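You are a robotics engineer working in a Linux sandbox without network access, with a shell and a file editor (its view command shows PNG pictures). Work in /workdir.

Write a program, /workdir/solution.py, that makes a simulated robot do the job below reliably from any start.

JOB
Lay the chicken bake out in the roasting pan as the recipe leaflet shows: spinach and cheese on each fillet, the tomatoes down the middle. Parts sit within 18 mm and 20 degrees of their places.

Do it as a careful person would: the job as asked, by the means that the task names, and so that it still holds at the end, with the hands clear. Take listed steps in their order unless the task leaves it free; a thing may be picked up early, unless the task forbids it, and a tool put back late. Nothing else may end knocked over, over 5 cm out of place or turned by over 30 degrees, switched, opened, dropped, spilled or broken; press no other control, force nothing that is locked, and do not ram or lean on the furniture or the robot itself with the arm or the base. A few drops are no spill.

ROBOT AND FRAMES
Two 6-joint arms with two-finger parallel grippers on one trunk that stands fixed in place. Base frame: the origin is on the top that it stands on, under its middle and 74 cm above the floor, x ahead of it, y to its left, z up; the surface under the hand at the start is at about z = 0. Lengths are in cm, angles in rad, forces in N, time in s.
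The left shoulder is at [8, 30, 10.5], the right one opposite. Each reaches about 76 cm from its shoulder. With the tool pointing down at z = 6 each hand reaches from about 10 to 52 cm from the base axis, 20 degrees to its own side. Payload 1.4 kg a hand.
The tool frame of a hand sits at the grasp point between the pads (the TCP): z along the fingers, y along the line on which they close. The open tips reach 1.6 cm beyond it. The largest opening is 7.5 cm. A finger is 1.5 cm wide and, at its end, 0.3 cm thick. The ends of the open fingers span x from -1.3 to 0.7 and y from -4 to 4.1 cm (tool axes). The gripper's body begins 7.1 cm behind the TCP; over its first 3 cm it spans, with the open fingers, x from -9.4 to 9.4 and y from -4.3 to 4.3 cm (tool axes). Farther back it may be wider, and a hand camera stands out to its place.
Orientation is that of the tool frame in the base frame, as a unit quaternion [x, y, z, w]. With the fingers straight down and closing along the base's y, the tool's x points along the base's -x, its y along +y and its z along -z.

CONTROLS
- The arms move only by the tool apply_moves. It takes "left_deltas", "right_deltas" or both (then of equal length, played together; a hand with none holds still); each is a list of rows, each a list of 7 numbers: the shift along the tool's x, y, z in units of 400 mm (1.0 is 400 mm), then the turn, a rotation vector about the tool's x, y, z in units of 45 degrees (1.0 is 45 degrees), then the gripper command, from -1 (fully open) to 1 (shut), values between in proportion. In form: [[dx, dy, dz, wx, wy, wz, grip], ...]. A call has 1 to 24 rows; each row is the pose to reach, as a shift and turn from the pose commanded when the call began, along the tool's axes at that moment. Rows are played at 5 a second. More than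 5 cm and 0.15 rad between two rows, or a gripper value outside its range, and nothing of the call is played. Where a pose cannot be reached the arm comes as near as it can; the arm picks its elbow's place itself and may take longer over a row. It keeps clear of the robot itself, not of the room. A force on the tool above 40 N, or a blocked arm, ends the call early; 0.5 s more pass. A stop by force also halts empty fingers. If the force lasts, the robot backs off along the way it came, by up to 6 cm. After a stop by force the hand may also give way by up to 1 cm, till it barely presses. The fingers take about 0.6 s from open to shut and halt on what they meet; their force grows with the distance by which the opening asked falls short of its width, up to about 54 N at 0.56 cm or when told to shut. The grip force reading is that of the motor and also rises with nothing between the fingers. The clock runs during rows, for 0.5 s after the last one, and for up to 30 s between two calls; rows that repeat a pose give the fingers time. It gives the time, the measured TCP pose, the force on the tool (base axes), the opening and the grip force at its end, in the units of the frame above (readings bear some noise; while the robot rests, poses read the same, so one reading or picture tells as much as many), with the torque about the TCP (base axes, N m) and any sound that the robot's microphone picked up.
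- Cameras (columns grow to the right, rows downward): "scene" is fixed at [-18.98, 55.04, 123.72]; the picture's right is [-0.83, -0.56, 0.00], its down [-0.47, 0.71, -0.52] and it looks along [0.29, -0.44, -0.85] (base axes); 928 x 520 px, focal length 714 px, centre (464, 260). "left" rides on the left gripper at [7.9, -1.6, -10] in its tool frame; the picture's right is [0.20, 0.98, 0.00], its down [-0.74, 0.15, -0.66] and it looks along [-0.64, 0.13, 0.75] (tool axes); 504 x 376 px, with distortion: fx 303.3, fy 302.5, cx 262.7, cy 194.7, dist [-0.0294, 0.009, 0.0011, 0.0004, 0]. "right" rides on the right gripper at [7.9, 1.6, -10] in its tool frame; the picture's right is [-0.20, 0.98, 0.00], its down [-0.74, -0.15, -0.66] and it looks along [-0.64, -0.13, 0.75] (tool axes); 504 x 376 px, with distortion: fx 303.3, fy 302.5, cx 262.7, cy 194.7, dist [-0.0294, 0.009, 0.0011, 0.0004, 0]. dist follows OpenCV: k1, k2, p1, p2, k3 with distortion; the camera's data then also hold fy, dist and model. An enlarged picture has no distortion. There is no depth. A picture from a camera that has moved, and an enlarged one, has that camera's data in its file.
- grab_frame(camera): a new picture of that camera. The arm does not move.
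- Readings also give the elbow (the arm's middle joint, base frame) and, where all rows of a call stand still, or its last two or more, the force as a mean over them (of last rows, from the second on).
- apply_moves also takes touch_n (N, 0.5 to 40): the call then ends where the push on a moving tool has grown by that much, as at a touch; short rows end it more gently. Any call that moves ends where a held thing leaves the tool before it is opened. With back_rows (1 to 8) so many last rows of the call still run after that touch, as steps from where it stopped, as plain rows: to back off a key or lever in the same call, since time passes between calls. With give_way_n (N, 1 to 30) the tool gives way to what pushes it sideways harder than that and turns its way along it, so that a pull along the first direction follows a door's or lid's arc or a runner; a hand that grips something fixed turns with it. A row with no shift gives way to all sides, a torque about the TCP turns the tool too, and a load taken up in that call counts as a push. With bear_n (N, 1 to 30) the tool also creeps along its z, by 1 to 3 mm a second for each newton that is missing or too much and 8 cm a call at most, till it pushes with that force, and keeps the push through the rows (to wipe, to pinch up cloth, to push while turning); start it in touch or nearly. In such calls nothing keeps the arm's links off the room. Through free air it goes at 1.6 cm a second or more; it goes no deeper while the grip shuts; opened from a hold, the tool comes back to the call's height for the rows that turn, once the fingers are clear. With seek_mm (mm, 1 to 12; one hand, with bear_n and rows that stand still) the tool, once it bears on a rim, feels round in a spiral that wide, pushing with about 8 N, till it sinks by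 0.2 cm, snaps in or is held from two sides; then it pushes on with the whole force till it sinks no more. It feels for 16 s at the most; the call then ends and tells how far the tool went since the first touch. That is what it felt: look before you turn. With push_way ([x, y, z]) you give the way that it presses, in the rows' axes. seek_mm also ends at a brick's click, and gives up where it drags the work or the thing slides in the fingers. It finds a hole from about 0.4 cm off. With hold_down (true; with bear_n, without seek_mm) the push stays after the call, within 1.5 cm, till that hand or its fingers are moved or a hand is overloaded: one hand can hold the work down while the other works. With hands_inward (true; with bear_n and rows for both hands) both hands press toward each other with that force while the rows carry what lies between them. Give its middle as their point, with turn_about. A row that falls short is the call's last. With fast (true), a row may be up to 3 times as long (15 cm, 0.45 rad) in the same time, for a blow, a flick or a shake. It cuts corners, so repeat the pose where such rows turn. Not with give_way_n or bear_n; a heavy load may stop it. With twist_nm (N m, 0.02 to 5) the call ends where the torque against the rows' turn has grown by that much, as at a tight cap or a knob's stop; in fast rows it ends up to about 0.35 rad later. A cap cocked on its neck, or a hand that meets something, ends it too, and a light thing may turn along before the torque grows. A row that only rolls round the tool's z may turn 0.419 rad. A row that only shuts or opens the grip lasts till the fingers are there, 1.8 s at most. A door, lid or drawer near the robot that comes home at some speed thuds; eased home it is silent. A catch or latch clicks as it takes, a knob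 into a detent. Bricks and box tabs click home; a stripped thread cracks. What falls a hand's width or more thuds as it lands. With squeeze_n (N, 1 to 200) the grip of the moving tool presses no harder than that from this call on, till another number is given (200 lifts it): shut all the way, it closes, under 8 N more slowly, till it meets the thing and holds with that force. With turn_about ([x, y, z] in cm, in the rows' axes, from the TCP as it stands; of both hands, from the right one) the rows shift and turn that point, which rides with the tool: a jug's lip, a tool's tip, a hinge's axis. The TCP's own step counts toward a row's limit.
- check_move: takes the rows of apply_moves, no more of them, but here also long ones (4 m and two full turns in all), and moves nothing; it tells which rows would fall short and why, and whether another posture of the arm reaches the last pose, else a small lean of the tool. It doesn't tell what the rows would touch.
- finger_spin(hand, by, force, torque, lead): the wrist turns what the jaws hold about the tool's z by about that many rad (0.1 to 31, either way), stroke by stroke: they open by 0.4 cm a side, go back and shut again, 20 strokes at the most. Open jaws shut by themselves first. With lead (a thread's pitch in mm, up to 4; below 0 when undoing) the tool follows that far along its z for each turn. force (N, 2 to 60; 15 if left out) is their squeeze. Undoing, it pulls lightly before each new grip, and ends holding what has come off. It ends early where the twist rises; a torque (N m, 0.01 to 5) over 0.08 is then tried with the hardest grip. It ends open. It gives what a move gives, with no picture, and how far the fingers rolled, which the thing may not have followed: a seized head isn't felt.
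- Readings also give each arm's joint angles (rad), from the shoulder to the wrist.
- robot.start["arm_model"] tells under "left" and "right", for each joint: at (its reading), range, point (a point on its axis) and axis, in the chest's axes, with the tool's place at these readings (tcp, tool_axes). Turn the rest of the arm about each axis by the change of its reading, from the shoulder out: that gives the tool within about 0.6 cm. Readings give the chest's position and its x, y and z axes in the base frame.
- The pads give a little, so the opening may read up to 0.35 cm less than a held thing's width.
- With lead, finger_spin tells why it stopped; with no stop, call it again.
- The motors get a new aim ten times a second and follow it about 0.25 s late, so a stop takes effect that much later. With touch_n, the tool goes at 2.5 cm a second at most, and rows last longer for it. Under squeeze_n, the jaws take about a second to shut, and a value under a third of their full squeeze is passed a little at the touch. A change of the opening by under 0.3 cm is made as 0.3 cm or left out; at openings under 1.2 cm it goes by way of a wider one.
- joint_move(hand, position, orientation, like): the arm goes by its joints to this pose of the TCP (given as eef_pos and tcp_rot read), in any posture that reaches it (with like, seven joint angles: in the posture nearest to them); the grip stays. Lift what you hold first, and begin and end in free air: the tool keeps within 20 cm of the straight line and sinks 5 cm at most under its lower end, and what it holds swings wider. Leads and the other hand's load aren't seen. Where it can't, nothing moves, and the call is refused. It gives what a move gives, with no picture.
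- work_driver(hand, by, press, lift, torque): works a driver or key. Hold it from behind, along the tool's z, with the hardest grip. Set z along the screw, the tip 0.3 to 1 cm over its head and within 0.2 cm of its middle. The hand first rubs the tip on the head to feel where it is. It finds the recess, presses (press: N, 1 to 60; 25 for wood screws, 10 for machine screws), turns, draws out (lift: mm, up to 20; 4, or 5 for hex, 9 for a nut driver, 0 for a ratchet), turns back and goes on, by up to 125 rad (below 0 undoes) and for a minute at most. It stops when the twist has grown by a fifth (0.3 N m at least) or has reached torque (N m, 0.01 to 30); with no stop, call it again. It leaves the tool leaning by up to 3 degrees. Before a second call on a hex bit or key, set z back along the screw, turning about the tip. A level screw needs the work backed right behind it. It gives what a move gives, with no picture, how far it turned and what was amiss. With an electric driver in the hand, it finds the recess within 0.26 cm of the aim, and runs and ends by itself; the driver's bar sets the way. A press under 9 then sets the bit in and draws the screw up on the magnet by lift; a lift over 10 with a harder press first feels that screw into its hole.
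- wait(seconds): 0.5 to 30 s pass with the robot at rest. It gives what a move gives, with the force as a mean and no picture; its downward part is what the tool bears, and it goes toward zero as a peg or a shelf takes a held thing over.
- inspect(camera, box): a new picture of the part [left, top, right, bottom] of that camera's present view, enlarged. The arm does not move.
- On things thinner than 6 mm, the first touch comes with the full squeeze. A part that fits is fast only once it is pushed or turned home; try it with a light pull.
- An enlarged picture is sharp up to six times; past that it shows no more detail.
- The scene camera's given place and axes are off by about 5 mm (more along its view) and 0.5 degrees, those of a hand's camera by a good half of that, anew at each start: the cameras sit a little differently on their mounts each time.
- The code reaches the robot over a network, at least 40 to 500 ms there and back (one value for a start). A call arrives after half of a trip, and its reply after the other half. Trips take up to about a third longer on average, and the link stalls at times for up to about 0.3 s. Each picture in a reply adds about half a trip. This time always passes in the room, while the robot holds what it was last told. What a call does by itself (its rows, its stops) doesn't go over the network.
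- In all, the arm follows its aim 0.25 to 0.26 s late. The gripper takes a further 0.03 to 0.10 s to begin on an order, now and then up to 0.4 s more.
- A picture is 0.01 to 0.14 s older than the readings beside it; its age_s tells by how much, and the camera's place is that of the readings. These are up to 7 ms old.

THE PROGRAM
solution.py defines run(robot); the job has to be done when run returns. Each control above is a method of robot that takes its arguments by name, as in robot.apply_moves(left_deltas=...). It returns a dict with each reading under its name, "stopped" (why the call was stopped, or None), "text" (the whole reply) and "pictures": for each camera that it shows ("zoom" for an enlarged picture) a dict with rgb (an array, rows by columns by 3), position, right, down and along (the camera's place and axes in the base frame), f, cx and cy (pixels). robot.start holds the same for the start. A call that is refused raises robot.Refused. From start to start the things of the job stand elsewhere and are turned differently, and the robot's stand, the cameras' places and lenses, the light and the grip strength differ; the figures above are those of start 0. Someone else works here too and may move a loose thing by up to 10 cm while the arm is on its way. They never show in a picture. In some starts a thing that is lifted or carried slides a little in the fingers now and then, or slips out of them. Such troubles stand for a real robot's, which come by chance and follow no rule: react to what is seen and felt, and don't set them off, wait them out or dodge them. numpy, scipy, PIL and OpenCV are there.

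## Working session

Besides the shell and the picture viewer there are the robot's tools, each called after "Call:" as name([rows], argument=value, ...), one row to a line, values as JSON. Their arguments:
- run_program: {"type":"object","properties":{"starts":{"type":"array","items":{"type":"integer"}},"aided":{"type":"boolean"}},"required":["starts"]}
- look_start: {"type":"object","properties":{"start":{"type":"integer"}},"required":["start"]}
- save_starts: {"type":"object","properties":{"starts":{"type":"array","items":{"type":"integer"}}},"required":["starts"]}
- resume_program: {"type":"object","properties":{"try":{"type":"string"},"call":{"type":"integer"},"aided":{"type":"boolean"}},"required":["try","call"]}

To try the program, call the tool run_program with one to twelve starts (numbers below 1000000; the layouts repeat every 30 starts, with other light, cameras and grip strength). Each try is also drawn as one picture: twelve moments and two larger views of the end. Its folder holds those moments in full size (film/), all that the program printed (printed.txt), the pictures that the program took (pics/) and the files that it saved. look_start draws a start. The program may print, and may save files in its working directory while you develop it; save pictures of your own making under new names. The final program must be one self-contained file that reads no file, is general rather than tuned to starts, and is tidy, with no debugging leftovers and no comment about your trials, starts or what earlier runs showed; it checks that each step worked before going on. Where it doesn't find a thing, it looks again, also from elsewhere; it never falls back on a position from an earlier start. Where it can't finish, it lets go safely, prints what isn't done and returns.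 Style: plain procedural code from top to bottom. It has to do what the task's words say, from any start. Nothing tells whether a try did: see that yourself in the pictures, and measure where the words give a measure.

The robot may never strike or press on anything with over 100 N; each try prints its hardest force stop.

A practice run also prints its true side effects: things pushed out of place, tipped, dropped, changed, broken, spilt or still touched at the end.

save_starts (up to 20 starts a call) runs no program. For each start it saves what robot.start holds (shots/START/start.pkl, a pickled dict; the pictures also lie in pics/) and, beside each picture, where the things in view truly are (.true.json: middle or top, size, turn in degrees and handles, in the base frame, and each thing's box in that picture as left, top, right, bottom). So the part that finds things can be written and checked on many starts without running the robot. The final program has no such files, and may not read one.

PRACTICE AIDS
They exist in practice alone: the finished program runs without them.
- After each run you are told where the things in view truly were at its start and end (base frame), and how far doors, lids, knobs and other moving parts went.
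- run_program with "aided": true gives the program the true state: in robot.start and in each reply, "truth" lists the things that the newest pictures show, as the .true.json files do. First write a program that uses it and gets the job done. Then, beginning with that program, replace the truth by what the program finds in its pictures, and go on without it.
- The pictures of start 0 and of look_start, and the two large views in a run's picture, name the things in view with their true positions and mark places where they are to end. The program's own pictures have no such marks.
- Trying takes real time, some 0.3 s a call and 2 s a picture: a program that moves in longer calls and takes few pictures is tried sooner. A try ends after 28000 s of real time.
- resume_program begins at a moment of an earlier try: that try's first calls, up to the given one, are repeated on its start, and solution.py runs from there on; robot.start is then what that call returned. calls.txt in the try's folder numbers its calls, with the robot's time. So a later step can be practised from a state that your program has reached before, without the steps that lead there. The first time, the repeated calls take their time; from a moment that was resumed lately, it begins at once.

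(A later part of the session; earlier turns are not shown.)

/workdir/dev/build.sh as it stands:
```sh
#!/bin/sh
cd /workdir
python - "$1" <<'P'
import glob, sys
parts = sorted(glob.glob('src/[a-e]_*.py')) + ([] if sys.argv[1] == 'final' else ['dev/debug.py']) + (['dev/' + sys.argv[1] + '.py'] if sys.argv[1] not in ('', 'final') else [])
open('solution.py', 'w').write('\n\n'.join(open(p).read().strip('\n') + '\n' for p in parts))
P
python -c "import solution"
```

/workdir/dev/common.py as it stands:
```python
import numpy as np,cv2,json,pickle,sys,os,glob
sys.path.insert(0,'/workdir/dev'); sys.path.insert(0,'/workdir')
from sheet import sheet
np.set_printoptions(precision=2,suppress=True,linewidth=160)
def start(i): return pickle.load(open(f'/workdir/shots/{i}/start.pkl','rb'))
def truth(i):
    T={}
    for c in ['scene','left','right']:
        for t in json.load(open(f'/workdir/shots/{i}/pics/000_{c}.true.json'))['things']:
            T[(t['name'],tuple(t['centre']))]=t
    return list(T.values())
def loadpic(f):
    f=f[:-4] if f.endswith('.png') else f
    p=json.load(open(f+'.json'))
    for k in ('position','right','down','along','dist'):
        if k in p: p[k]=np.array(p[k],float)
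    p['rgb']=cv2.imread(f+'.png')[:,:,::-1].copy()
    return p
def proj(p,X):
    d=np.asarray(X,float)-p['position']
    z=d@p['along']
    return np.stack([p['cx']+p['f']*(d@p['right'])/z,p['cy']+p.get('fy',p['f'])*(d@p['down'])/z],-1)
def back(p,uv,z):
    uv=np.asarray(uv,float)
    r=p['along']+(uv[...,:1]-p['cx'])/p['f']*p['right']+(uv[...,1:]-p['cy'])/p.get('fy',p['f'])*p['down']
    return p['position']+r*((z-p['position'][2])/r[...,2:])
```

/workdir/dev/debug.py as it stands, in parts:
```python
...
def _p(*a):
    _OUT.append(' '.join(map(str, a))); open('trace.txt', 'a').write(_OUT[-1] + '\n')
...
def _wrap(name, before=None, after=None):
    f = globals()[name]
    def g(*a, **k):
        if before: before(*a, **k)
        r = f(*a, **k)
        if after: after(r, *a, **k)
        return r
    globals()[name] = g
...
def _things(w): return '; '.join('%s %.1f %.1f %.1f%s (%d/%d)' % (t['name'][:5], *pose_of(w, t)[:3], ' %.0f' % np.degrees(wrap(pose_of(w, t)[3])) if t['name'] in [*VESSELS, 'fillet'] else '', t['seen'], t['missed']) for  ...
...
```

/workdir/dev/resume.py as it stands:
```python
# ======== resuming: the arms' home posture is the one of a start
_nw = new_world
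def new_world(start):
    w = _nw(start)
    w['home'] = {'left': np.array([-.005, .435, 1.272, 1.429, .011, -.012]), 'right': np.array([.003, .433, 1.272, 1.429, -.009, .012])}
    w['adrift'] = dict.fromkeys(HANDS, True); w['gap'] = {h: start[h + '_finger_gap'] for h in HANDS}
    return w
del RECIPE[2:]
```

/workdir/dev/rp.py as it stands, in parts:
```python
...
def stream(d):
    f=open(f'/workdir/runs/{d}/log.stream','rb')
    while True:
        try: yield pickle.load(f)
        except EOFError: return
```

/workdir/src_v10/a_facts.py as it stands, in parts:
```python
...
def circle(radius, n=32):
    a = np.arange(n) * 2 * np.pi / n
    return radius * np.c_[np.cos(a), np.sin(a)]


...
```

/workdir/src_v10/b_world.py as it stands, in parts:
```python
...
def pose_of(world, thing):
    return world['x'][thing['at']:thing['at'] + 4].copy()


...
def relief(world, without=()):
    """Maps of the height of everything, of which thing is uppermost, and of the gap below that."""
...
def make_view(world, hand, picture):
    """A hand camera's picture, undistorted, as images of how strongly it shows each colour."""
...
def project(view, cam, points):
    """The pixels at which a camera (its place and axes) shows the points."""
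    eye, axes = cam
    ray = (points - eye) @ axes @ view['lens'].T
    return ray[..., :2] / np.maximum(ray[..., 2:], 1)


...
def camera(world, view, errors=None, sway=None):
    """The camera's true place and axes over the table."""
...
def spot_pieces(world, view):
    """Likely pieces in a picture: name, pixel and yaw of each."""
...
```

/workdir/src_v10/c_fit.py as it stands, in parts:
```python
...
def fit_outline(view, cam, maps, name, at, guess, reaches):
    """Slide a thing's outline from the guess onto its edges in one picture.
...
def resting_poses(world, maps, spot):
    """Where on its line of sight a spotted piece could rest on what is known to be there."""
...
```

```bash
cd /workdir; cat >> dev/debug.py <<'E'
def _nu(rb, w, push):
    _EV['push'] += 1
    _p('PUSH call', rb.n, push['piece']['name'], pose_of(w, push['piece']), 'shift', push['shift'], push['hand'], 'at', push['grasp'][0], 'z', push['grasp'][1][:, 2], 'cost %.1f' % push['cost'])
_wrap('nudge', before=_nu, after=lambda r, rb, w, push: _p('  pushed', _things(w), 'force', w['reply'][push['hand'] + '_wrist_force']))
E
sed -i 's/^del RECIPE\[2:\]/del RECIPE[1:]/' dev/resume.py; sh dev/build.sh resume; ls runs | tail -12; grep -n "STUCK" runs/026_start33/trace.txt runs/026_start55/trace.txt runs/026_start53/trace.txt | cut -c1-200; sed -n 845,849p runs/026_start33/calls.txt | cut -c1-200
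```

```text
023_start25
023_start26
023_start27
023_start28
023_start29
025_start25
026_start33
026_start41
026_start46
026_start53
026_start55
026_start57
runs/026_start33/trace.txt:31:STUCK call 847 [('fillet', (6.5, 5.5))] lacking {}
runs/026_start33/trace.txt:98:STUCK call 1787 [('mozzarella', (6.5, -5.5))] lacking {'mozzarella': 1}
runs/026_start55/trace.txt:33:STUCK call 982 [('fillet', (6.5, -5.5)), ('fillet', (6.5, 5.5)), ('fillet', (-6.5, -5.5))] lacking {}
runs/026_start53/trace.txt:65:STUCK call 1120 [('red tomato', (9.9, 0))] lacking {}
845 940.9 s grab_frame
846 941.1 s check_move
847 946.0 s apply_moves
848 976.1 s check_move
849 978.3 s apply_moves
```

Call:
resume_program(try="026_start33", call=847, aided=true)

```text
start 33: the program ran to its end; ended at 1649 s after 615 calls; force stops 0; side effects: none; picture: runs/027_start33/film.png
truly, at the start (base frame, cm): foil-lined roasting pan middle [33.3, -3.2, 2.0], turned -91.0 degrees; raw chicken fillet middle [40.1, 34.4, 1.5], turned 8.0 degrees; spinach portion middle [47.3, -25.3, 1.2], turned -90.0 degrees; mozzarella round middle [49.4, -33.2, 1.2], turned -19.0 degrees; red cherry tomato middle [33.2, -41.2, 1.7], turned 43.0 degrees; raw chicken fillet middle [41.9, 25.6, 1.5], turned -164.0 degrees; spinach portion middle [40.6, -25.3, 1.2], turned -40.0 degrees; cheddar round middle [33.9, -32.7, 1.2], turned -90.0 degrees; yellow cherry tomato middle [47.3, -39.7, 1.7], turned -90.0 degrees; raw chicken fillet middle [26.8, 31.6, 1.5], turned 16.0 degrees; spinach portion middle [32.1, -24.5, 1.2], turned 151.0 degrees; cheddar round middle [27.2, -32.7, 1.2], turned -90.0 degrees; yellow cherry tomato middle [40.6, -39.7, 1.7], turned -90.0 degrees; raw chicken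 fillet middle [28.6, 22.8, 1.5], turned -172.0 degrees; spinach portion middle [25.5, -25.7, 1.2], turned 0.0 degrees; mozzarella round middle [41.3, -33.5, 1.2], turned 26.0 degrees
truly, at the end (base frame, cm): foil-lined roasting pan middle [33.3, -3.2, 2.0], turned -91.0 degrees; raw chicken fillet middle [39.0, 3.1, 1.5], turned -90.0 degrees; spinach portion middle [47.3, -25.3, 1.2], turned -90.0 degrees; mozzarella round middle [49.4, -33.2, 1.2], turned -19.0 degrees; raw chicken fillet middle [38.7, -9.8, 1.5], turned -90.0 degrees; spinach portion middle [40.6, -25.3, 1.2], turned -40.0 degrees; raw chicken fillet middle [27.9, -9.6, 1.5], turned -90.0 degrees; cheddar round middle [27.2, -32.7, 1.2], turned -90.0 degrees; raw chicken fillet middle [27.9, 3.6, 1.5], turned -91.0 degrees; spinach portion middle [25.5, -25.7, 1.2], turned 0.0 degrees; red cherry tomato middle [17.6, -41.1, 1.3], turned 28.0 degrees; steel tray middle [37.3, -32.5, 0.6], turned -90.0 degrees; white tray middle [34.4, 28.6, 0.6], turned -78.0 degrees
Not done: red tomato at (-9.9, 0), yellow tomato at (-3.3, 0), yellow tomato at (3.3, 0), red tomato at (9.9, 0), spinach at (-6.5, 5.5), spinach at (6.5, -5.5), spinach at (6.5, 5.5), spinach at (-6.5, -5.5), mozzarella at (-6.5, 5.5), mozzarella at (6.5, -5.5), cheddar at (6.5, 5.5), cheddar at (-6.5, -5.5)
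VERDICT ['red tomato unlisted', 'yellow tomato (-3.3, 0) off 40.5 0', 'yellow tomato (3.3, 0) off 34.0 0', 'red tomato unlisted', 'spinach (-6.5, 5.5) off 28.6 0', 'spinach (6.5, -5.5) off 15.7 0', 'spinach (6.5, 5.5) off 15.8 0', 'spinach (-6.5, -5.5) off 28.3 0', 'mozzarella (-6.5, 5.5) off 37.0 0', 'mozzarella (6.5, -5.5) off 27.8 0', 'cheddar (6.5, 5.5) off 23.7 0', 'cheddar (-6.5, -5.5) off 36.3 0'] worst 0.2 cm 1 deg {'adrift': 2, 'survey': 2, 'push': 3, 'new': 3, 'leg': 2, 'relay': 1, 'slid': 1} fz 2 cpu 92
```

```bash
cd /workdir; cut -c1-330 runs/027_start33/trace.txt
```

```text
  ADRIFT call 2 left
  ADRIFT call 107 right
SURVEY call 210 n 16 pan 33.2 -3.1 0.0 -91 (15/0); fille 34.3 28.7 -0.1 -79 (16/0); toppi 37.1 -32.5 -0.0 -90 (17/0); fille 39.0 3.2 0.4 -90 (10/0); fille 27.7 -9.5 0.4 -91 (12/0); fille 27.8 3.7 0.5 -91 (14/0); fille 35.9 14.1 -0.0 172 (5/0); spina 32.0 -24.4 0.4 (7/0); spina 47.1 -25.3 0.4 (10/0); spina 40.4 -25.3 0.4 (10/0); 
PUSH call 210 fillet [35.93 14.13 -0.02  3.  ] shift [5.76 0.69 0.  ] left at [30.05 13.85  2.63] z [ 0.05 -0.42 -0.91] cost 8.9
  lower True calls 6 miss [ 0.03 -0.05  0.03] aim dz -0.10 force [-3.5, 1.0, 0.2] gap 0.0 q [-0.24 -0.03  2.42  0.59  0.38 -1.98] self 13.8
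  LOOK call 240 gone [] new [('fillet', array([40.76, 14.5 ,  0.01,  2.92]), '[-0.   0.1  0. ] -0')] stale False []
  pushed pan 33.2 -3.1 0.0 -91 (1/0); fille 34.3 28.7 -0.1 -79 (1/0); toppi 37.1 -32.5 -0.0 -90 (0/0); fille 39.0 3.2 0.4 -90 (0/0); fille 27.7 -9.5 0.4 -91 (0/0); fille 27.8 3.7 0.5 -91 (0/0); spina 32.0 -24.5 0.4 (0/0); spina 47.1 -25.4 0.4 (0/0); spina 40.4 -25.3 0.4 (0/0); spina 25.2 -25.7 0.4 (0/0); mozza 41.1 -33.6 0.4 (0/
PUSH call 240 fillet [40.76 14.5   0.01  2.92] shift [ 5.66 -1.25  0.  ] left at [34.95 15.78  1.91] z [ 0.  0. -1.] cost 5.3
  lower True calls 3 miss [-0.05 -0.    0.04] aim dz -0.17 force [-1.3, 0.9, 1.6] gap 0.0 q [-0.33  0.26  1.97  0.92 -0.03 -1.69] self 20.5
  LOOK call 267 gone [] new [('fillet', array([45.88, 13.45,  0.01,  2.95]), '[-0.   0.2  0. ] -0')] stale False []
  pushed pan 33.2 -3.1 0.0 -91 (1/0); fille 34.3 28.7 -0.1 -79 (1/0); toppi 37.1 -32.5 -0.0 -90 (0/0); fille 39.0 3.2 0.4 -90 (0/0); fille 27.7 -9.5 0.4 -91 (0/0); fille 27.8 3.7 0.5 -91 (0/0); spina 32.0 -24.5 0.4 (0/0); spina 47.1 -25.4 0.4 (0/0); spina 40.4 -25.3 0.4 (0/0); spina 25.2 -25.7 0.4 (0/0); mozza 41.1 -33.6 0.4 (0/
PUSH call 267 fillet [45.88 13.45  0.01  2.95] shift [ 2.26 -0.44  0.  ] left at [40.04 14.59  1.91] z [ 0.  0. -1.] cost 3.5
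  lower True calls 9 miss [ 0.13  0.05 -0.  ] aim dz -0.03 force [3.7, -1.4, -0.2] gap 0.0 q [-0.32  0.43  1.72  0.98 -0.03 -1.71] self 22.7
  LOOK call 299 gone [] new [('fillet', array([47.77, 13.06,  0.01,  2.94]), '[-0.   0.1  0. ] 0')] stale False []
  pushed pan 33.2 -3.1 0.0 -91 (1/0); fille 34.3 28.7 -0.1 -79 (1/0); toppi 37.1 -32.5 -0.0 -90 (0/0); fille 39.0 3.2 0.4 -90 (0/0); fille 27.7 -9.5 0.4 -91 (0/0); fille 27.8 3.7 0.5 -91 (0/0); spina 32.0 -24.4 0.4 (0/0); spina 47.1 -25.3 0.4 (0/0); spina 40.4 -25.3 0.4 (0/0); spina 25.2 -25.7 0.4 (0/0); mozza 41.1 -33.6 0.4 (0/
LEG call 299 t 1290.6 fillet [47.77 13.06  0.01  2.94] -> [36.69 -5.67  0.4   2.34] left tilt 10 cant 0 rise 0.3 RELAY
  lower True calls 6 miss [ 0.08 -0.06 -0.03] aim dz -0.10 force [-4.9, 2.1, -0.3] gap 6.1 q [-0.38  0.76  1.18  1.03 -0.06 -0.19] self 18.8
  pick True gap 4.65 seen 1 err [-0.   0.1  0. ] 0
  SLID [ 0.12 -0.    0.69]
  lower True calls 3 miss [0.11 0.   0.16] aim dz 0.10 force [2.9, -5.1, 0.8] gap 4.8 q [-0.86  0.85  0.95  1.15 -0.03 -0.07] self 16.6
  put [0.31 0.07 0.03 0.  ] seen 1 known True err [-0.1  0.2  0. ] -1
LEG call 346 t 1341.1 fillet [37.   -5.59  0.43  2.34] -> [38.62 -9.7   0.4  -1.58] right tilt -5 cant 0 rise 0.3 ('fillet', (6.5, 5.5))
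  lower True calls 7 miss [0.15 0.08 0.09] aim dz -0.09 force [-4.7, -3.1, 0.2] gap 6.4 q [ 0.49  0.59  1.48  1.12 -0.14  1.37] self 22.4
  pick True gap 4.6 seen 1 err [-0.1  0.2  0.1] -0
  lower True calls 3 miss [ 0.04 -0.    0.06] aim dz -0.10 force [-0.4, 0.5, 1.4] gap 4.8 q [ 0.64  0.64  1.39  1.19  0.04 -0.85] self 17.4
  put [-0.07  0.02  0.02  0.01] seen 1 known True err [-0.1  0.1  0. ] -0
SURVEY call 611 n 16 pan 33.2 -3.1 -0.0 -91 (14/0); fille 34.3 28.8 -0.1 -78 (14/0); toppi 37.0 -32.5 -0.0 -90 (11/0); fille 39.0 3.2 0.4 -90 (11/0); fille 27.7 -9.5 0.5 -91 (9/0); fille 27.8 3.7 0.5 -91 (10/0); spina 32.0 -24.4 0.4 (7/0); spina 47.1 -25.3 0.4 (7/0); spina 40.4 -25.3 0.4 (9/0); spina 25.2 -25.7 0.4 (6/0); mozza 
VERDICT ['red tomato unlisted', 'yellow tomato (-3.3, 0) off 40.5 0', 'yellow tomato (3.3, 0) off 34.0 0', 'red tomato unlisted', 'spinach (-6.5, 5.5) off 28.6 0', 'spinach (6.5, -5.5) off 15.7 0', 'spinach (6.5, 5.5) off 15.8 0', 'spinach (-6.5, -5.5) off 28.3 0', 'mozzarella (-6.5, 5.5) off 37.0 0', 'mozzarella (6.5, -5.5) off
```

View /workdir/runs/027_start33/film.png

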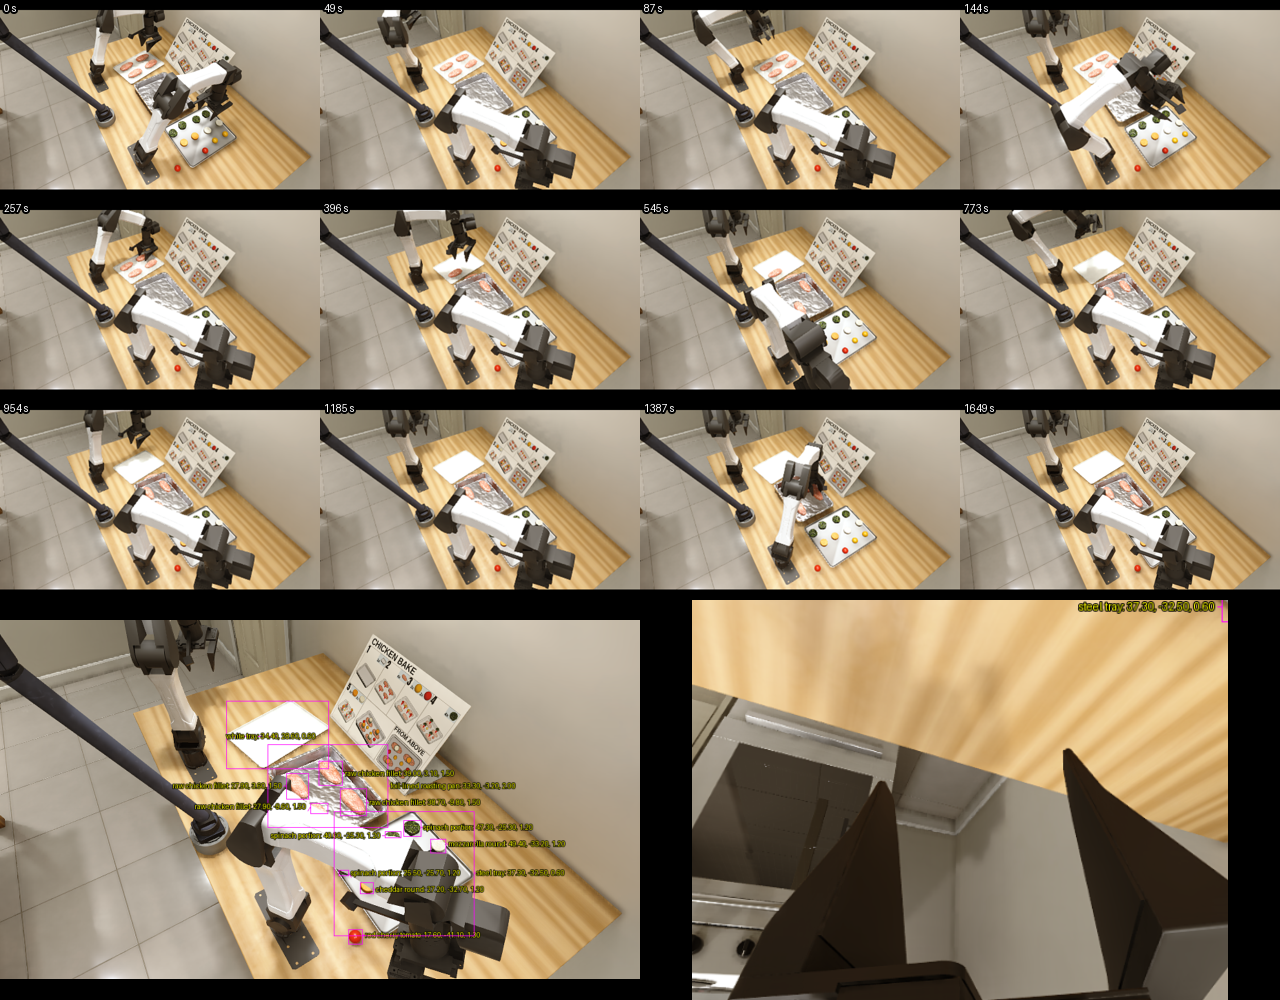

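Call:
resume_program(try="026_start55", call=982, aided=true)

```text
start 55: the program ran to its end; ended at 2601 s after 1559 calls; force stops 0; side effects: none; picture: runs/028_start55/film.png
truly, at the start (base frame, cm): foil-lined roasting pan middle [38.3, 7.7, 2.0], turned -89.0 degrees; raw chicken fillet middle [40.3, 42.3, 1.5], turned 1.0 degrees; spinach portion middle [47.3, -15.3, 1.2], turned -90.0 degrees; mozzarella round middle [47.3, -22.7, 1.2], turned -90.0 degrees; red cherry tomato middle [35.4, -27.7, 1.7], turned 120.0 degrees; raw chicken fillet middle [41.2, 33.3, 1.5], turned -171.0 degrees; spinach portion middle [40.6, -15.3, 1.2], turned -40.0 degrees; cheddar round middle [33.4, -21.7, 1.2], turned 76.0 degrees; yellow cherry tomato middle [49.6, -31.8, 1.7], turned 36.0 degrees; spinach portion middle [33.9, -15.3, 1.2], turned 10.0 degrees; cheddar round middle [19.1, -20.0, 0.8], turned -90.0 degrees; yellow cherry tomato middle [40.6, -29.7, 1.7], turned -90.0 degrees; raw chicken fillet middle [27.6, 32.1, 1.5], turned -179.0 degrees; spinach portion middle [27.2, -15.3, 1.2], turned 60.0 degrees; mozzarella round middle [40.6, -22.7, 1.2], turned -90.0 degrees; red cherry tomato middle [27.2, -29.7, 1.7], turned -90.0 degrees
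truly, at the end (base frame, cm): foil-lined roasting pan middle [38.3, 7.7, 2.0], turned -89.0 degrees; raw chicken fillet middle [43.6, 14.3, 1.5], turned -88.0 degrees; spinach portion middle [47.3, -15.3, 1.2], turned -90.0 degrees; mozzarella round middle [47.3, -22.7, 1.2], turned -90.0 degrees; red cherry tomato middle [35.4, -27.7, 1.7], turned 120.0 degrees; raw chicken fillet middle [32.9, 1.1, 1.5], turned -88.0 degrees; spinach portion middle [40.6, -15.3, 1.2], turned -40.0 degrees; cheddar round middle [33.4, -21.7, 1.2], turned 76.0 degrees; yellow cherry tomato middle [49.6, -31.8, 1.7], turned 36.0 degrees; raw chicken fillet middle [43.8, 1.3, 1.5], turned -89.0 degrees; spinach portion middle [33.9, -15.3, 1.2], turned 10.0 degrees; cheddar round middle [19.1, -20.0, 0.8], turned -90.0 degrees; yellow cherry tomato middle [40.6, -29.7, 1.7], turned -90.0 degrees; raw chicken fillet middle [44.3, 25.0, 1.1], turned 174.0 degrees; spinach portion middle [27.2, -15.3, 1.2], turned 60.0 degrees; mozzarella round middle [40.6, -22.7, 1.2], turned -90.0 degrees
Not done: fillet at (-6.5, -5.5), red tomato at (-9.9, 0), yellow tomato at (-3.3, 0), yellow tomato at (3.3, 0), red tomato at (9.9, 0), spinach at (-6.5, 5.5), spinach at (6.5, -5.5), spinach at (6.5, 5.5), spinach at (-6.5, -5.5), mozzarella at (-6.5, 5.5), mozzarella at (6.5, -5.5), cheddar at (6.5, 5.5), cheddar at (-6.5, -5.5)
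VERDICT ['fillet (-6.5, -5.5) off 10.9 1', 'red tomato (-9.9, 0) off 45.4 0', 'yellow tomato (-3.3, 0) off 40.8 0', 'yellow tomato (3.3, 0) off 34.2 0', 'red tomato (9.9, 0) off 25.7 0', 'spinach (-6.5, 5.5) off 29.8 0', 'spinach (6.5, -5.5) off 16.6 0', 'spinach (6.5, 5.5) off 17.1 0', 'spinach (-6.5, -5.5) off 29.5 0', 'mozzarella (-6.5, 5.5) off 37.3 0', 'mozzarella (6.5, -5.5) off 25.3 0', 'cheddar (6.5, 5.5) off 25.6 0', 'cheddar (-6.5, -5.5) off 36.0 0'] worst 0.1 cm 1 deg {'adrift': 2, 'refused': 440, 'survey': 6, 'push': 3, 'new': 2, 'leg': 4, 'relay': 1, 'nopick': 1, 'baulk': 1} fz 2 cpu 271
```

```bash
cd /workdir; grep -v "refused" runs/028_start55/trace.txt | cut -c1-330; grep refused runs/028_start55/trace.txt | cut -c1-300 | (head -5; echo ...; tail -3)
```

```text
  ADRIFT call 2 left
  ADRIFT call 108 right
SURVEY call 153 n 13 pan 38.5 7.5 -0.0 -88 (8/0); fille 34.0 37.1 -0.1 -84 (11/0); toppi 37.6 -22.9 -0.0 -89 (5/0); fille 41.5 35.2 0.3 159 (8/0); fille 43.8 14.1 0.4 -88 (6/0); fille 39.5 25.5 0.1 -169 (7/0); fille 36.4 30.2 0.5 12 (5/0); spina 41.0 -15.7 0.4 (4/0); spina 27.5 -15.9 0.4 (5/0); spina 47.7 -15.7 0.4 (2/0); spina 
PUSH call 153 fillet [41.46 35.2   0.34  2.77] shift [ 3.54 -1.38  0.  ] left at [35.92 37.36  2.24] z [ 0.  0. -1.] cost 3.9
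  lower True calls 3 miss [-0.12 -0.14  0.1 ] aim dz -0.28 force [-0.6, -0.7, 1.8] gap 0.0 q [ 0.35  0.3   1.89  0.94 -0.01 -0.88] self 19.5
  LOOK call 180 gone [] new [('fillet', array([44.18, 33.59,  0.41,  2.66]), '[ 0.2 -0.2  0. ] 0')] stale False []
  pushed pan 38.5 7.5 -0.0 -88 (0/0); fille 34.0 37.1 -0.1 -84 (1/0); toppi 37.6 -22.9 -0.0 -89 (0/0); fille 43.8 14.1 0.4 -88 (0/0); fille 39.5 25.5 0.1 -169 (0/0); fille 36.4 30.2 0.5 12 (0/0); spina 41.0 -15.7 0.4 (0/0); spina 27.5 -15.9 0.4 (0/0); spina 47.7 -15.7 0.4 (0/0); spina 34.2 -15.7 0.4 (0/0); mozza 47.7 -23.0 0.4 (
LEG call 180 t 1408.3 fillet [44.18 33.59  0.41  2.66] -> [36.21 -1.11  0.4   3.96] left tilt -5 cant 0 rise 0.3 RELAY
  lower True calls 3 miss [ 0.04 -0.09  0.17] aim dz -0.16 force [-2.0, -0.5, 0.9] gap 6.1 q [ 0.03  0.7   1.3   1.21 -0.06  0.48] self 14.8
  pick True gap 4.58 seen 1 err [ 0.1 -0.1  0. ] 0
  lower True calls 3 miss [-0.06  0.02  0.18] aim dz -0.18 force [0.3, 0.6, 2.1] gap 4.8 q [-0.67  0.67  1.34  1.13  0.09 -1.52] self 22.2
  put [-0.04  0.22  0.   -0.02] seen 1 known True err [ 0.3 -0.2  0. ] -0
LEG call 227 t 1465.6 fillet [36.17 -0.89  0.4   3.94] -> [33.16  0.79  0.4  -1.54] right tilt 5 cant 0 rise 0.3 ('fillet', (6.5, -5.5))
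  BAULK call 233 right [36.11 -0.95  2.36] self 16.7
  pick False gap 7.51 seen 0 err [ 0.3 -0.2  0. ] -0
LEG call 233 t 1475.7 fillet [36.17 -0.89  0.4   3.94] -> [33.16  0.79  0.4  -1.54] left tilt 0 cant 0 rise 0.3 ('fillet', (6.5, -5.5))
  lower True calls 3 miss [-0.11 -0.07  0.14] aim dz -0.28 force [-0.9, 0.5, 2.4] gap 7.2 q [-0.91  0.65  1.35  1.12 -0.02  1.42] self 20.3
  pick True gap 4.67 seen 1 err [ 0.3 -0.2  0. ] -0
  lower True calls 3 miss [ 0.09 -0.11  0.14] aim dz -0.16 force [-0.4, -0.7, 0.3] gap 4.8 q [-0.89  0.65  1.35  1.13 -0.02  0.61] self 16.8
  put [-0.02 -0.01  0.01  0.  ] seen 1 known True err [ 0.2 -0.3  0. ] -0
SURVEY call 430 n 14 pan 38.5 7.4 -0.0 -88 (6/0); fille 34.0 37.0 -0.2 -84 (15/0); toppi 37.5 -22.9 -0.0 -90 (4/0); fille 43.8 14.1 0.4 -89 (8/0); fille 39.5 25.5 0.3 -168 (7/0); fille 36.3 30.2 0.5 12 (8/0); spina 41.0 -15.7 0.4 (3/0); spina 27.6 -15.8 0.4 (3/0); spina 47.6 -15.6 0.4 (2/0); spina 34.2 -15.8 0.4 (4/0); mozza 47.
PUSH call 430 fillet [36.34 30.15  0.47  0.21] shift [-3.72 -0.78  0.  ] left at [42.17 31.37  2.97] z [ 0. -0. -1.] cost 3.5
  lower True calls 3 miss [-0.15 -0.15  0.06] aim dz -0.07 force [-1.9, -0.1, 0.6] gap 0.0 q [-0.08  0.41  1.7   1.02 -0.02  1.26] self 22.2
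  LOOK call 459 gone [] new [('fillet', array([33.53, 29.5 ,  0.42,  0.21]), '[ 0.1 -0.3  0. ] -0')] stale False []
  pushed pan 38.5 7.4 -0.0 -88 (0/0); fille 34.0 37.0 -0.3 -84 (1/0); toppi 37.5 -22.9 -0.0 -90 (0/0); fille 43.8 14.1 0.4 -89 (1/0); fille 39.5 25.5 0.2 -168 (0/0); spina 41.0 -15.7 0.4 (0/0); spina 27.6 -15.8 0.4 (0/0); spina 47.6 -15.6 0.4 (0/0); spina 34.2 -15.8 0.4 (0/0); mozza 47.7 -22.9 0.4 (0/0); mozza 40.9 -23.0 0.4 (0/
LEG call 459 t 1766.1 fillet [33.53 29.5   0.42  0.21] -> [44.16  1.1   0.4  -1.54] left tilt 10 cant 0 rise 0.9 ('fillet', (6.5, 5.5))
  lower True calls 3 miss [0.12 0.12 0.1 ] aim dz -0.06 force [-0.2, -1.0, 1.7] gap 5.8 q [ 0.    0.06  2.12  0.78 -0.06 -0.25] self 10.2
  pick True gap 4.58 seen 1 err [ 0.1 -0.3  0. ] 0
  lower True calls 6 miss [-0.07 -0.04  0.17] aim dz -0.02 force [-4.4, 3.8, -1.4] gap 4.8 q [-0.67  0.86  0.94  1.21  0.13  0.82] self 18.4
  put [-0.09  0.1   0.03  0.  ] seen 1 known True err [ 0.3 -0.1  0. ] 1
SURVEY call 653 n 14 pan 38.5 7.5 -0.0 -88 (6/0); fille 34.0 37.0 -0.3 -84 (13/0); toppi 37.6 -22.9 -0.0 -90 (4/0); fille 43.8 14.1 0.3 -88 (7/0); fille 39.4 25.5 0.3 -168 (5/0); spina 41.0 -15.7 0.4 (3/0); spina 27.6 -15.8 0.4 (5/0); spina 47.7 -15.6 0.4 (2/0); spina 34.3 -15.7 0.4 (4/0); mozza 47.7 -22.9 0.4 (2/0); mozza 40.9 
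PUSH call 653 fillet [39.42 25.47  0.32  3.35] shift [5.67 1.21 0.  ] left at [33.6  24.23  2.22] z [-0.  0. -1.] cost 5.9
  lower True calls 3 miss [ 0.04 -0.06 -0.01] aim dz -0.09 force [-0.4, 1.5, 1.5] gap 0.0 q [-0.05  0.04  2.19  0.89 -0.01 -1.88] self 16.2
  LOOK call 679 gone [] new [] stale True []
  pushed pan 38.5 7.4 -0.1 -88 (1/0); fille 34.0 37.0 -0.3 -84 (1/0); toppi 37.6 -22.9 -0.0 -90 (0/0); fille 43.8 14.1 0.3 -88 (0/0); spina 41.0 -15.7 0.4 (0/0); spina 27.6 -15.8 0.4 (0/0); spina 47.6 -15.6 0.4 (0/0); spina 34.2 -15.7 0.4 (0/0); mozza 47.7 -22.9 0.4 (0/0); mozza 40.9 -23.0 0.4 (0/0); chedd 33.8 -22.2 0.4 (0/0); 
SURVEY call 824 n 14 pan 38.5 7.4 -0.1 -88 (7/0); fille 34.0 37.0 -0.3 -84 (13/0); toppi 37.6 -22.9 -0.1 -89 (4/0); fille 43.8 14.1 0.4 -88 (6/0); spina 40.9 -15.6 0.4 (3/0); spina 27.5 -15.8 0.4 (4/0); spina 47.6 -15.6 0.4 (2/0); spina 34.2 -15.7 0.4 (4/0); mozza 47.6 -22.8 0.4 (1/0); mozza 40.8 -22.9 0.4 (2/0); chedd 33.8 -22.
SURVEY call 968 n 14 pan 38.5 7.5 -0.1 -88 (7/0); fille 34.0 37.0 -0.3 -84 (12/0); toppi 37.6 -22.8 -0.1 -89 (5/0); fille 43.8 14.1 0.3 -88 (7/0); spina 40.9 -15.7 0.4 (4/0); spina 27.5 -15.8 0.4 (5/0); spina 47.6 -15.6 0.4 (2/0); spina 34.2 -15.6 0.4 (5/0); mozza 47.6 -22.9 0.4 (2/0); mozza 40.9 -22.9 0.4 (1/0); chedd 33.7 -22.
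SURVEY call 1117 n 14 pan 38.5 7.4 -0.1 -88 (6/0); fille 34.0 37.0 -0.3 -84 (15/0); toppi 37.5 -23.0 -0.1 -90 (3/0); fille 43.8 14.1 0.3 -88 (8/0); spina 40.9 -15.7 0.4 (2/0); spina 27.5 -15.8 0.4 (3/0); spina 47.6 -15.6 0.4 (1/0); spina 34.2 -15.7 0.4 (4/0); mozza 47.6 -22.9 0.4 (1/0); mozza 40.9 -23.0 0.4 (2/0); chedd 33.8 -22
  !! refused 109 check_move -1.0026666666666668 is not a number from -1 to 1
  !! refused 110 check_move -1.0026666666666668 is not a number from -1 to 1
  !! refused 110 check_move -1.0026666666666668 is not a number from -1 to 1
  !! refused 110 check_move -1.0026666666666668 is not a number from -1 to 1
  !! refused 110 check_move -1.0026666666666668 is not a number from -1 to 1
...
  !! refused 1120 check_move -1.0026666666666668 is not a number from -1 to 1
  !! refused 1120 check_move -1.0026666666666668 is not a number from -1 to 1
VERDICT ['fillet (-6.5, -5.5) off 10.9 1', 'red tomato (-9.9, 0) off 45.4 0', 'yellow tomato (-3.3, 0) off 40.8 0', 'yellow tomato (3.3, 0) off 34.2 0', 'red tomato (9.9, 0) off 25.7 0', 'spinach (-6.5, 5.5) off 29.8 0', 'spinach (6.5, -5.5) off 16.6 0', 'spinach (6.5, 5.5) off 17.1 0', 'spinach (-6
```

View /workdir/runs/028_start55/film.png

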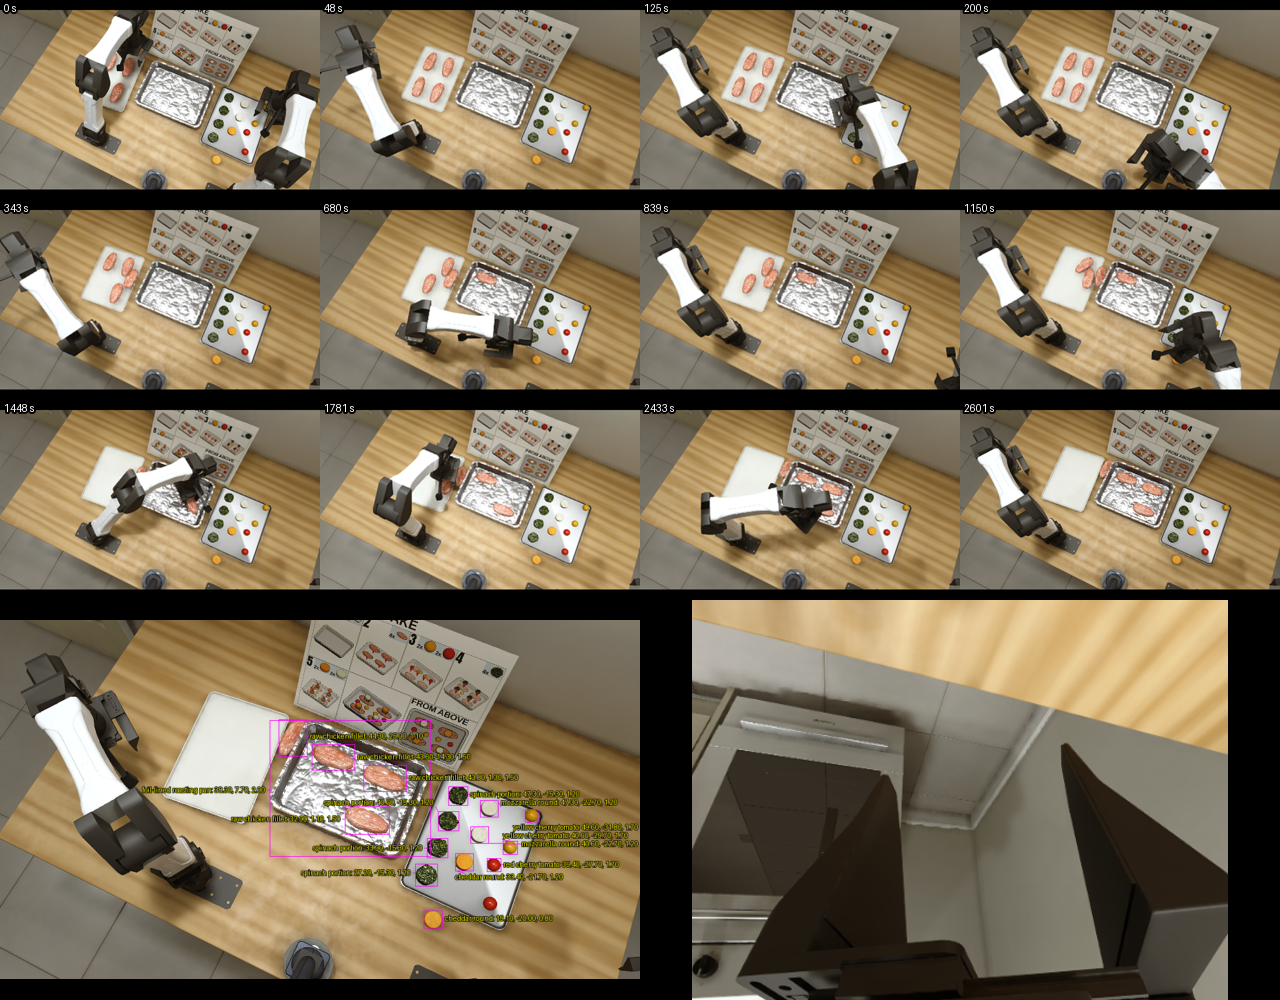

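```bash
cd /workdir/dev; cat rp.py; cat stuck.py; sed -i "s/w\['gap'\] = {h: start\[h + '_finger_gap'\] for h in HANDS}/w['gap'] = {h: min(start[h + '_finger_gap'], 7.5) for h in HANDS}/" resume.py; cat resume.py
```

```text
from common import *
import solution as S
from solution import *
NM={'raw chicken fillet':'fillet','spinach portion':'spinach','mozzarella round':'mozzarella','cheddar round':'cheddar','red cherry tomato':'red tomato','yellow cherry tomato':'yellow tomato','foil-lined roasting pan':'pan','steel tray':'topping tray','white tray':'fillet tray'}
def tpose(t): return np.r_[t['centre'][:2],t['foot_top_z'][0],np.radians(t['yaw'])*(NM[t['name']] in [*VESSELS,'fillet'])]
def loadlog(d):
    s,log=pickle.load(open(f'/workdir/runs/{d}/log.pkl','rb'))
    for k,kw,r in log:
        for p in r.get('pictures',{}).values(): p['rgb']=cv2.imdecode(p['rgb'],1)
    return s,log
def views_of(s,log):
    w=new_world(s)
    for n,(k,kw,r) in enumerate(log):
        if k=='grab_frame':
            h=kw['camera'];v=make_view(w,h,r['pictures'][h]);v.update(n=n+1,truth=r.get('truth'),pic=r['pictures'][h],reply=w['reply']);yield v
        elif 'left_eef_pos' in r: w['reply']=r
def stream(d):
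    f=open(f'/workdir/runs/{d}/log.stream','rb')
    while True:
        try: yield pickle.load(f)
        except EOFError: return
from rp import *
np.set_printoptions(precision=1,suppress=True,linewidth=200)
# for each stuck moment: truth pieces that are not in place, whether known, and the two best pictures of each
tiles=[]
for run in sys.argv[1:]:
    pics=[];T={}
    for e in stream(run):
        if isinstance(e,dict): continue
        k,kw,r=e
        if k=='world' and kw['tag']=='survey': pics=[];T={}
        if k=='grab_frame':
            pics.append(r['pictures'][kw['camera']])
            for t in r.get('truth') or []:
                if t['name'] in NM: T[NM[t['name']],tuple(t['centre'])]=t
        if k=='world' and kw['tag']=='stuck':
            w=r;pan=pose_of(w,things_named(w,'pan')[0]);placed=[piece_at(w,*p) for p in PLACES]
            for (n,c),t in T.items():
                if n in VESSELS: continue
                m=[x for x in things_named(w,n) if np.linalg.norm(pose_of(w,x)[:2]-c[:2])<1.5]
                l=to_thing(pan,np.array(c))
                if m and m[0] in placed: continue
                if m and n!='fillet' and any(covers(w,v,np.array(c)) for v in things_named(w,'topping tray')) or (m and c[0]<21): continue
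                print(run,kw['n'],n,'pf',l,'z',t['foot_top_z'],'KNOWN err %s %d/%d'%(pose_of(w,m[0])[:3]-tpose(t)[:3],m[0]['seen'],m[0]['missed']) if m else 'UNKNOWN')
                best=[]
                for p in pics:
                    d=np.array(c)-p['position'];v=np.array([d@p['right'],d@p['down'],d@p['along']]);u=v[:2]/v[2]*p['f']+[p['cx'],p['cy']]
                    if v[2]>0 and 70<u[0]<430 and 10<u[1]<150: best.append((np.linalg.norm(d),u,p))
                if best:
                    _,u,p=min(best,key=lambda b:b[0]);im=cv2.imdecode(p['rgb'],1);im=cv2.getRectSubPix(im,(200,200),(float(u[0]),float(max(u[1],100))));im=cv2.resize(im,(300,300));cv2.putText(im,run[-2:]+' '+n,(3,15),0,.55,(255,0,255),2);tiles.append(im)
while len(tiles)%5: tiles.append(tiles[0]*0)
cv2.imwrite('/tmp/a.png',np.vstack([np.hstack(tiles[i:i+5]) for i in range(0,len(tiles),5)]))
# ======== resuming: the arms' home posture is the one of a start
_nw = new_world
def new_world(start):
    w = _nw(start)
    w['home'] = {'left': np.array([-.005, .435, 1.272, 1.429, .011, -.012]), 'right': np.array([.003, .433, 1.272, 1.429, -.009, .012])}
    w['adrift'] = dict.fromkeys(HANDS, True); w['gap'] = {h: min(start[h + '_finger_gap'], 7.5) for h in HANDS}
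    return w
del RECIPE[1:]
```

```bash
cd /workdir/dev; cat > q1.py <<'E'
from rp import *
np.set_printoptions(precision=2,suppress=True,linewidth=200)
run=sys.argv[1]; lo,hi=int(sys.argv[2]),int(sys.argv[3]); name=sys.argv[4]; tgt=np.array(eval(sys.argv[5]))
n=0;w=None;views=[];reply=None;tiles=[]
for e in stream(run):
    if isinstance(e,dict): reply=e; continue
    k,kw,r=e
    if k=='world':
        if kw['n']<=hi: w=r
        continue
    n+=1
    if n>hi: break
    if k=='grab_frame' and n>=lo:
        h=kw['camera'];p=r['pictures'][h];p['rgb']=cv2.imdecode(p['rgb'],1);w2=dict(w,reply=reply)
        v=make_view(w2,h,p);v.update(n=n,rgb=p['rgb']);views.append(v)
    elif 'left_eef_pos' in r: reply=r
maps=relief(w)
for v in views:
    cam=camera(w,v);px=project(v,cam,tgt[:3]+[0,0,1.5])
    if not(0<px[0]<504 and 0<px[1]<298): continue
    f=fit_outline(v,cam,maps,name,-1,tgt,(10,6,4))
    sp=[s for s in spot_pieces(w,v) if s['name']==name and np.linalg.norm(s['pixel']-px)<30]
    print(v['n'],v['hand'],'px',px,'shown %.2f share %.2f'%(f['shown'],f['share']),f['pose'],'spots',[(round(float(s['score']),2),[(p.round(1),*[round(fit_outline(v,cam,maps,name,-1,p,(10,6,4))[k],2) for k in('shown','share')]) for p in resting_poses(w,maps,s)]) for s in sp])
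    im=v['rgb'][:298,:,::-1].copy()
    for q in f['edge']: cv2.circle(im,tuple(q.astype(int).tolist()),1,(0,255,0),-1)
    cv2.putText(im,str(v['n']),(3,15),0,.55,(255,0,255),2);tiles.append(im)
while len(tiles)%3: tiles.append(tiles[0]*0)
cv2.imwrite('/tmp/a.png',np.vstack([np.hstack(tiles[i:i+3]) for i in range(0,min(len(tiles),12),3)]))
E
python q1.py 028_start55 670 824 fillet "[44.3,25.0,0,3.04]"
```

```text
679 left px [240.38  64.5 ] shown 0.00 share 0.00 [44.3  25.    0.    3.04] spots [(0.68, [(array([44.6, 24.1,  2.2,  0. ]), np.float64(0.78), np.float64(0.58)), (array([44.6, 24.1,  2.2,  3.1]), np.float64(0.65), np.float64(0.65))])]
685 left px [ 68.41 118.53] shown 0.60 share 0.71 [44.29 24.99  0.11  3.04] spots [(0.8, [(array([42.6, 25.8,  2.2,  2.9]), np.float64(1.0), np.float64(0.68)), (array([42.6, 25.8,  2.2,  6. ]), np.float64(1.0), np.float64(0.38))])]
689 left px [268.   174.95] shown 0.28 share 0.73 [44.15 24.97  0.02  3.06] spots [(0.79, [(array([42.6, 24.8,  2.2,  0. ]), np.float64(0.65), np.float64(0.65)), (array([42.6, 24.8,  2.2,  3.1]), np.float64(0.7), np.float64(0.68))])]
693 left px [460.23 160.5 ] shown 0.07 share 1.00 [44.23 24.51 -0.07  3.08] spots [(0.58, [(array([40.2, 23.1,  3.9,  0.3]), np.float64(1.0), np.float64(0.38)), (array([40.2, 23.1,  3.9,  3.4]), np.float64(0.9), np.float64(0.42)), (array([41.9, 23.7,  2.2,  0.3]), np.float64(0.95), np.float64(0.39)), (array([41.9, 23.7,  2.2,  3.4]), np.float64(0.88), np.float64(0.29))])]
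711 left px [232.19  98.12] shown 0.33 share 0.92 [44.45 24.95  0.01  3.02] spots [(0.86, [(array([43.7, 25.4,  2.2,  0. ]), np.float64(1.0), np.float64(0.6)), (array([43.7, 25.4,  2.2,  3.1]), np.float64(1.0), np.float64(0.68))])]
715 left px [240.76 202.64] shown 0.38 share 0.80 [44.36 25.04  0.    3.03] spots [(0.8, [(array([43.1, 26. ,  2.2,  2.9]), np.float64(1.0), np.float64(0.52)), (array([43.1, 26. ,  2.2,  6. ]), np.float64(1.0), np.float64(0.4))])]
719 left px [208.43 284.32] shown 0.23 share 1.00 [44.25 24.95  0.    3.04] spots [(0.82, [(array([43. , 26.4,  2.2,  0. ]), np.float64(0.6), np.float64(0.75)), (array([43. , 26.4,  2.2,  3.1]), np.float64(0.6), np.float64(0.79))])]
743 left px [203.49  22.14] shown 0.15 share 1.00 [44.25 24.68 -0.01  3.05] spots [(0.73, [(array([43. , 24.6,  2.2,  0. ]), np.float64(0.57), np.float64(0.65)), (array([43. , 24.6,  2.2,  3.1]), np.float64(0.57), np.float64(0.7))])]
748 left px [206.14 166.09] shown 0.07 share 1.00 [44.35 24.6  -0.03  3.07] spots [(0.58, [(array([40.4, 23.1,  3.9,  0.3]), np.float64(0.82), np.float64(0.42)), (array([40.4, 23.1,  3.9,  3.4]), np.float64(0.8), np.float64(0.44)), (array([41.6, 23.8,  2.2,  0.3]), np.float64(0.75), np.float64(0.33)), (array([41.6, 23.8,  2.2,  3.4]), np.float64(0.75), np.float64(0.43))])]
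752 left px [248.03 262.63] shown 0.05 share 1.00 [44.34 24.86 -0.01  3.05] spots []
```

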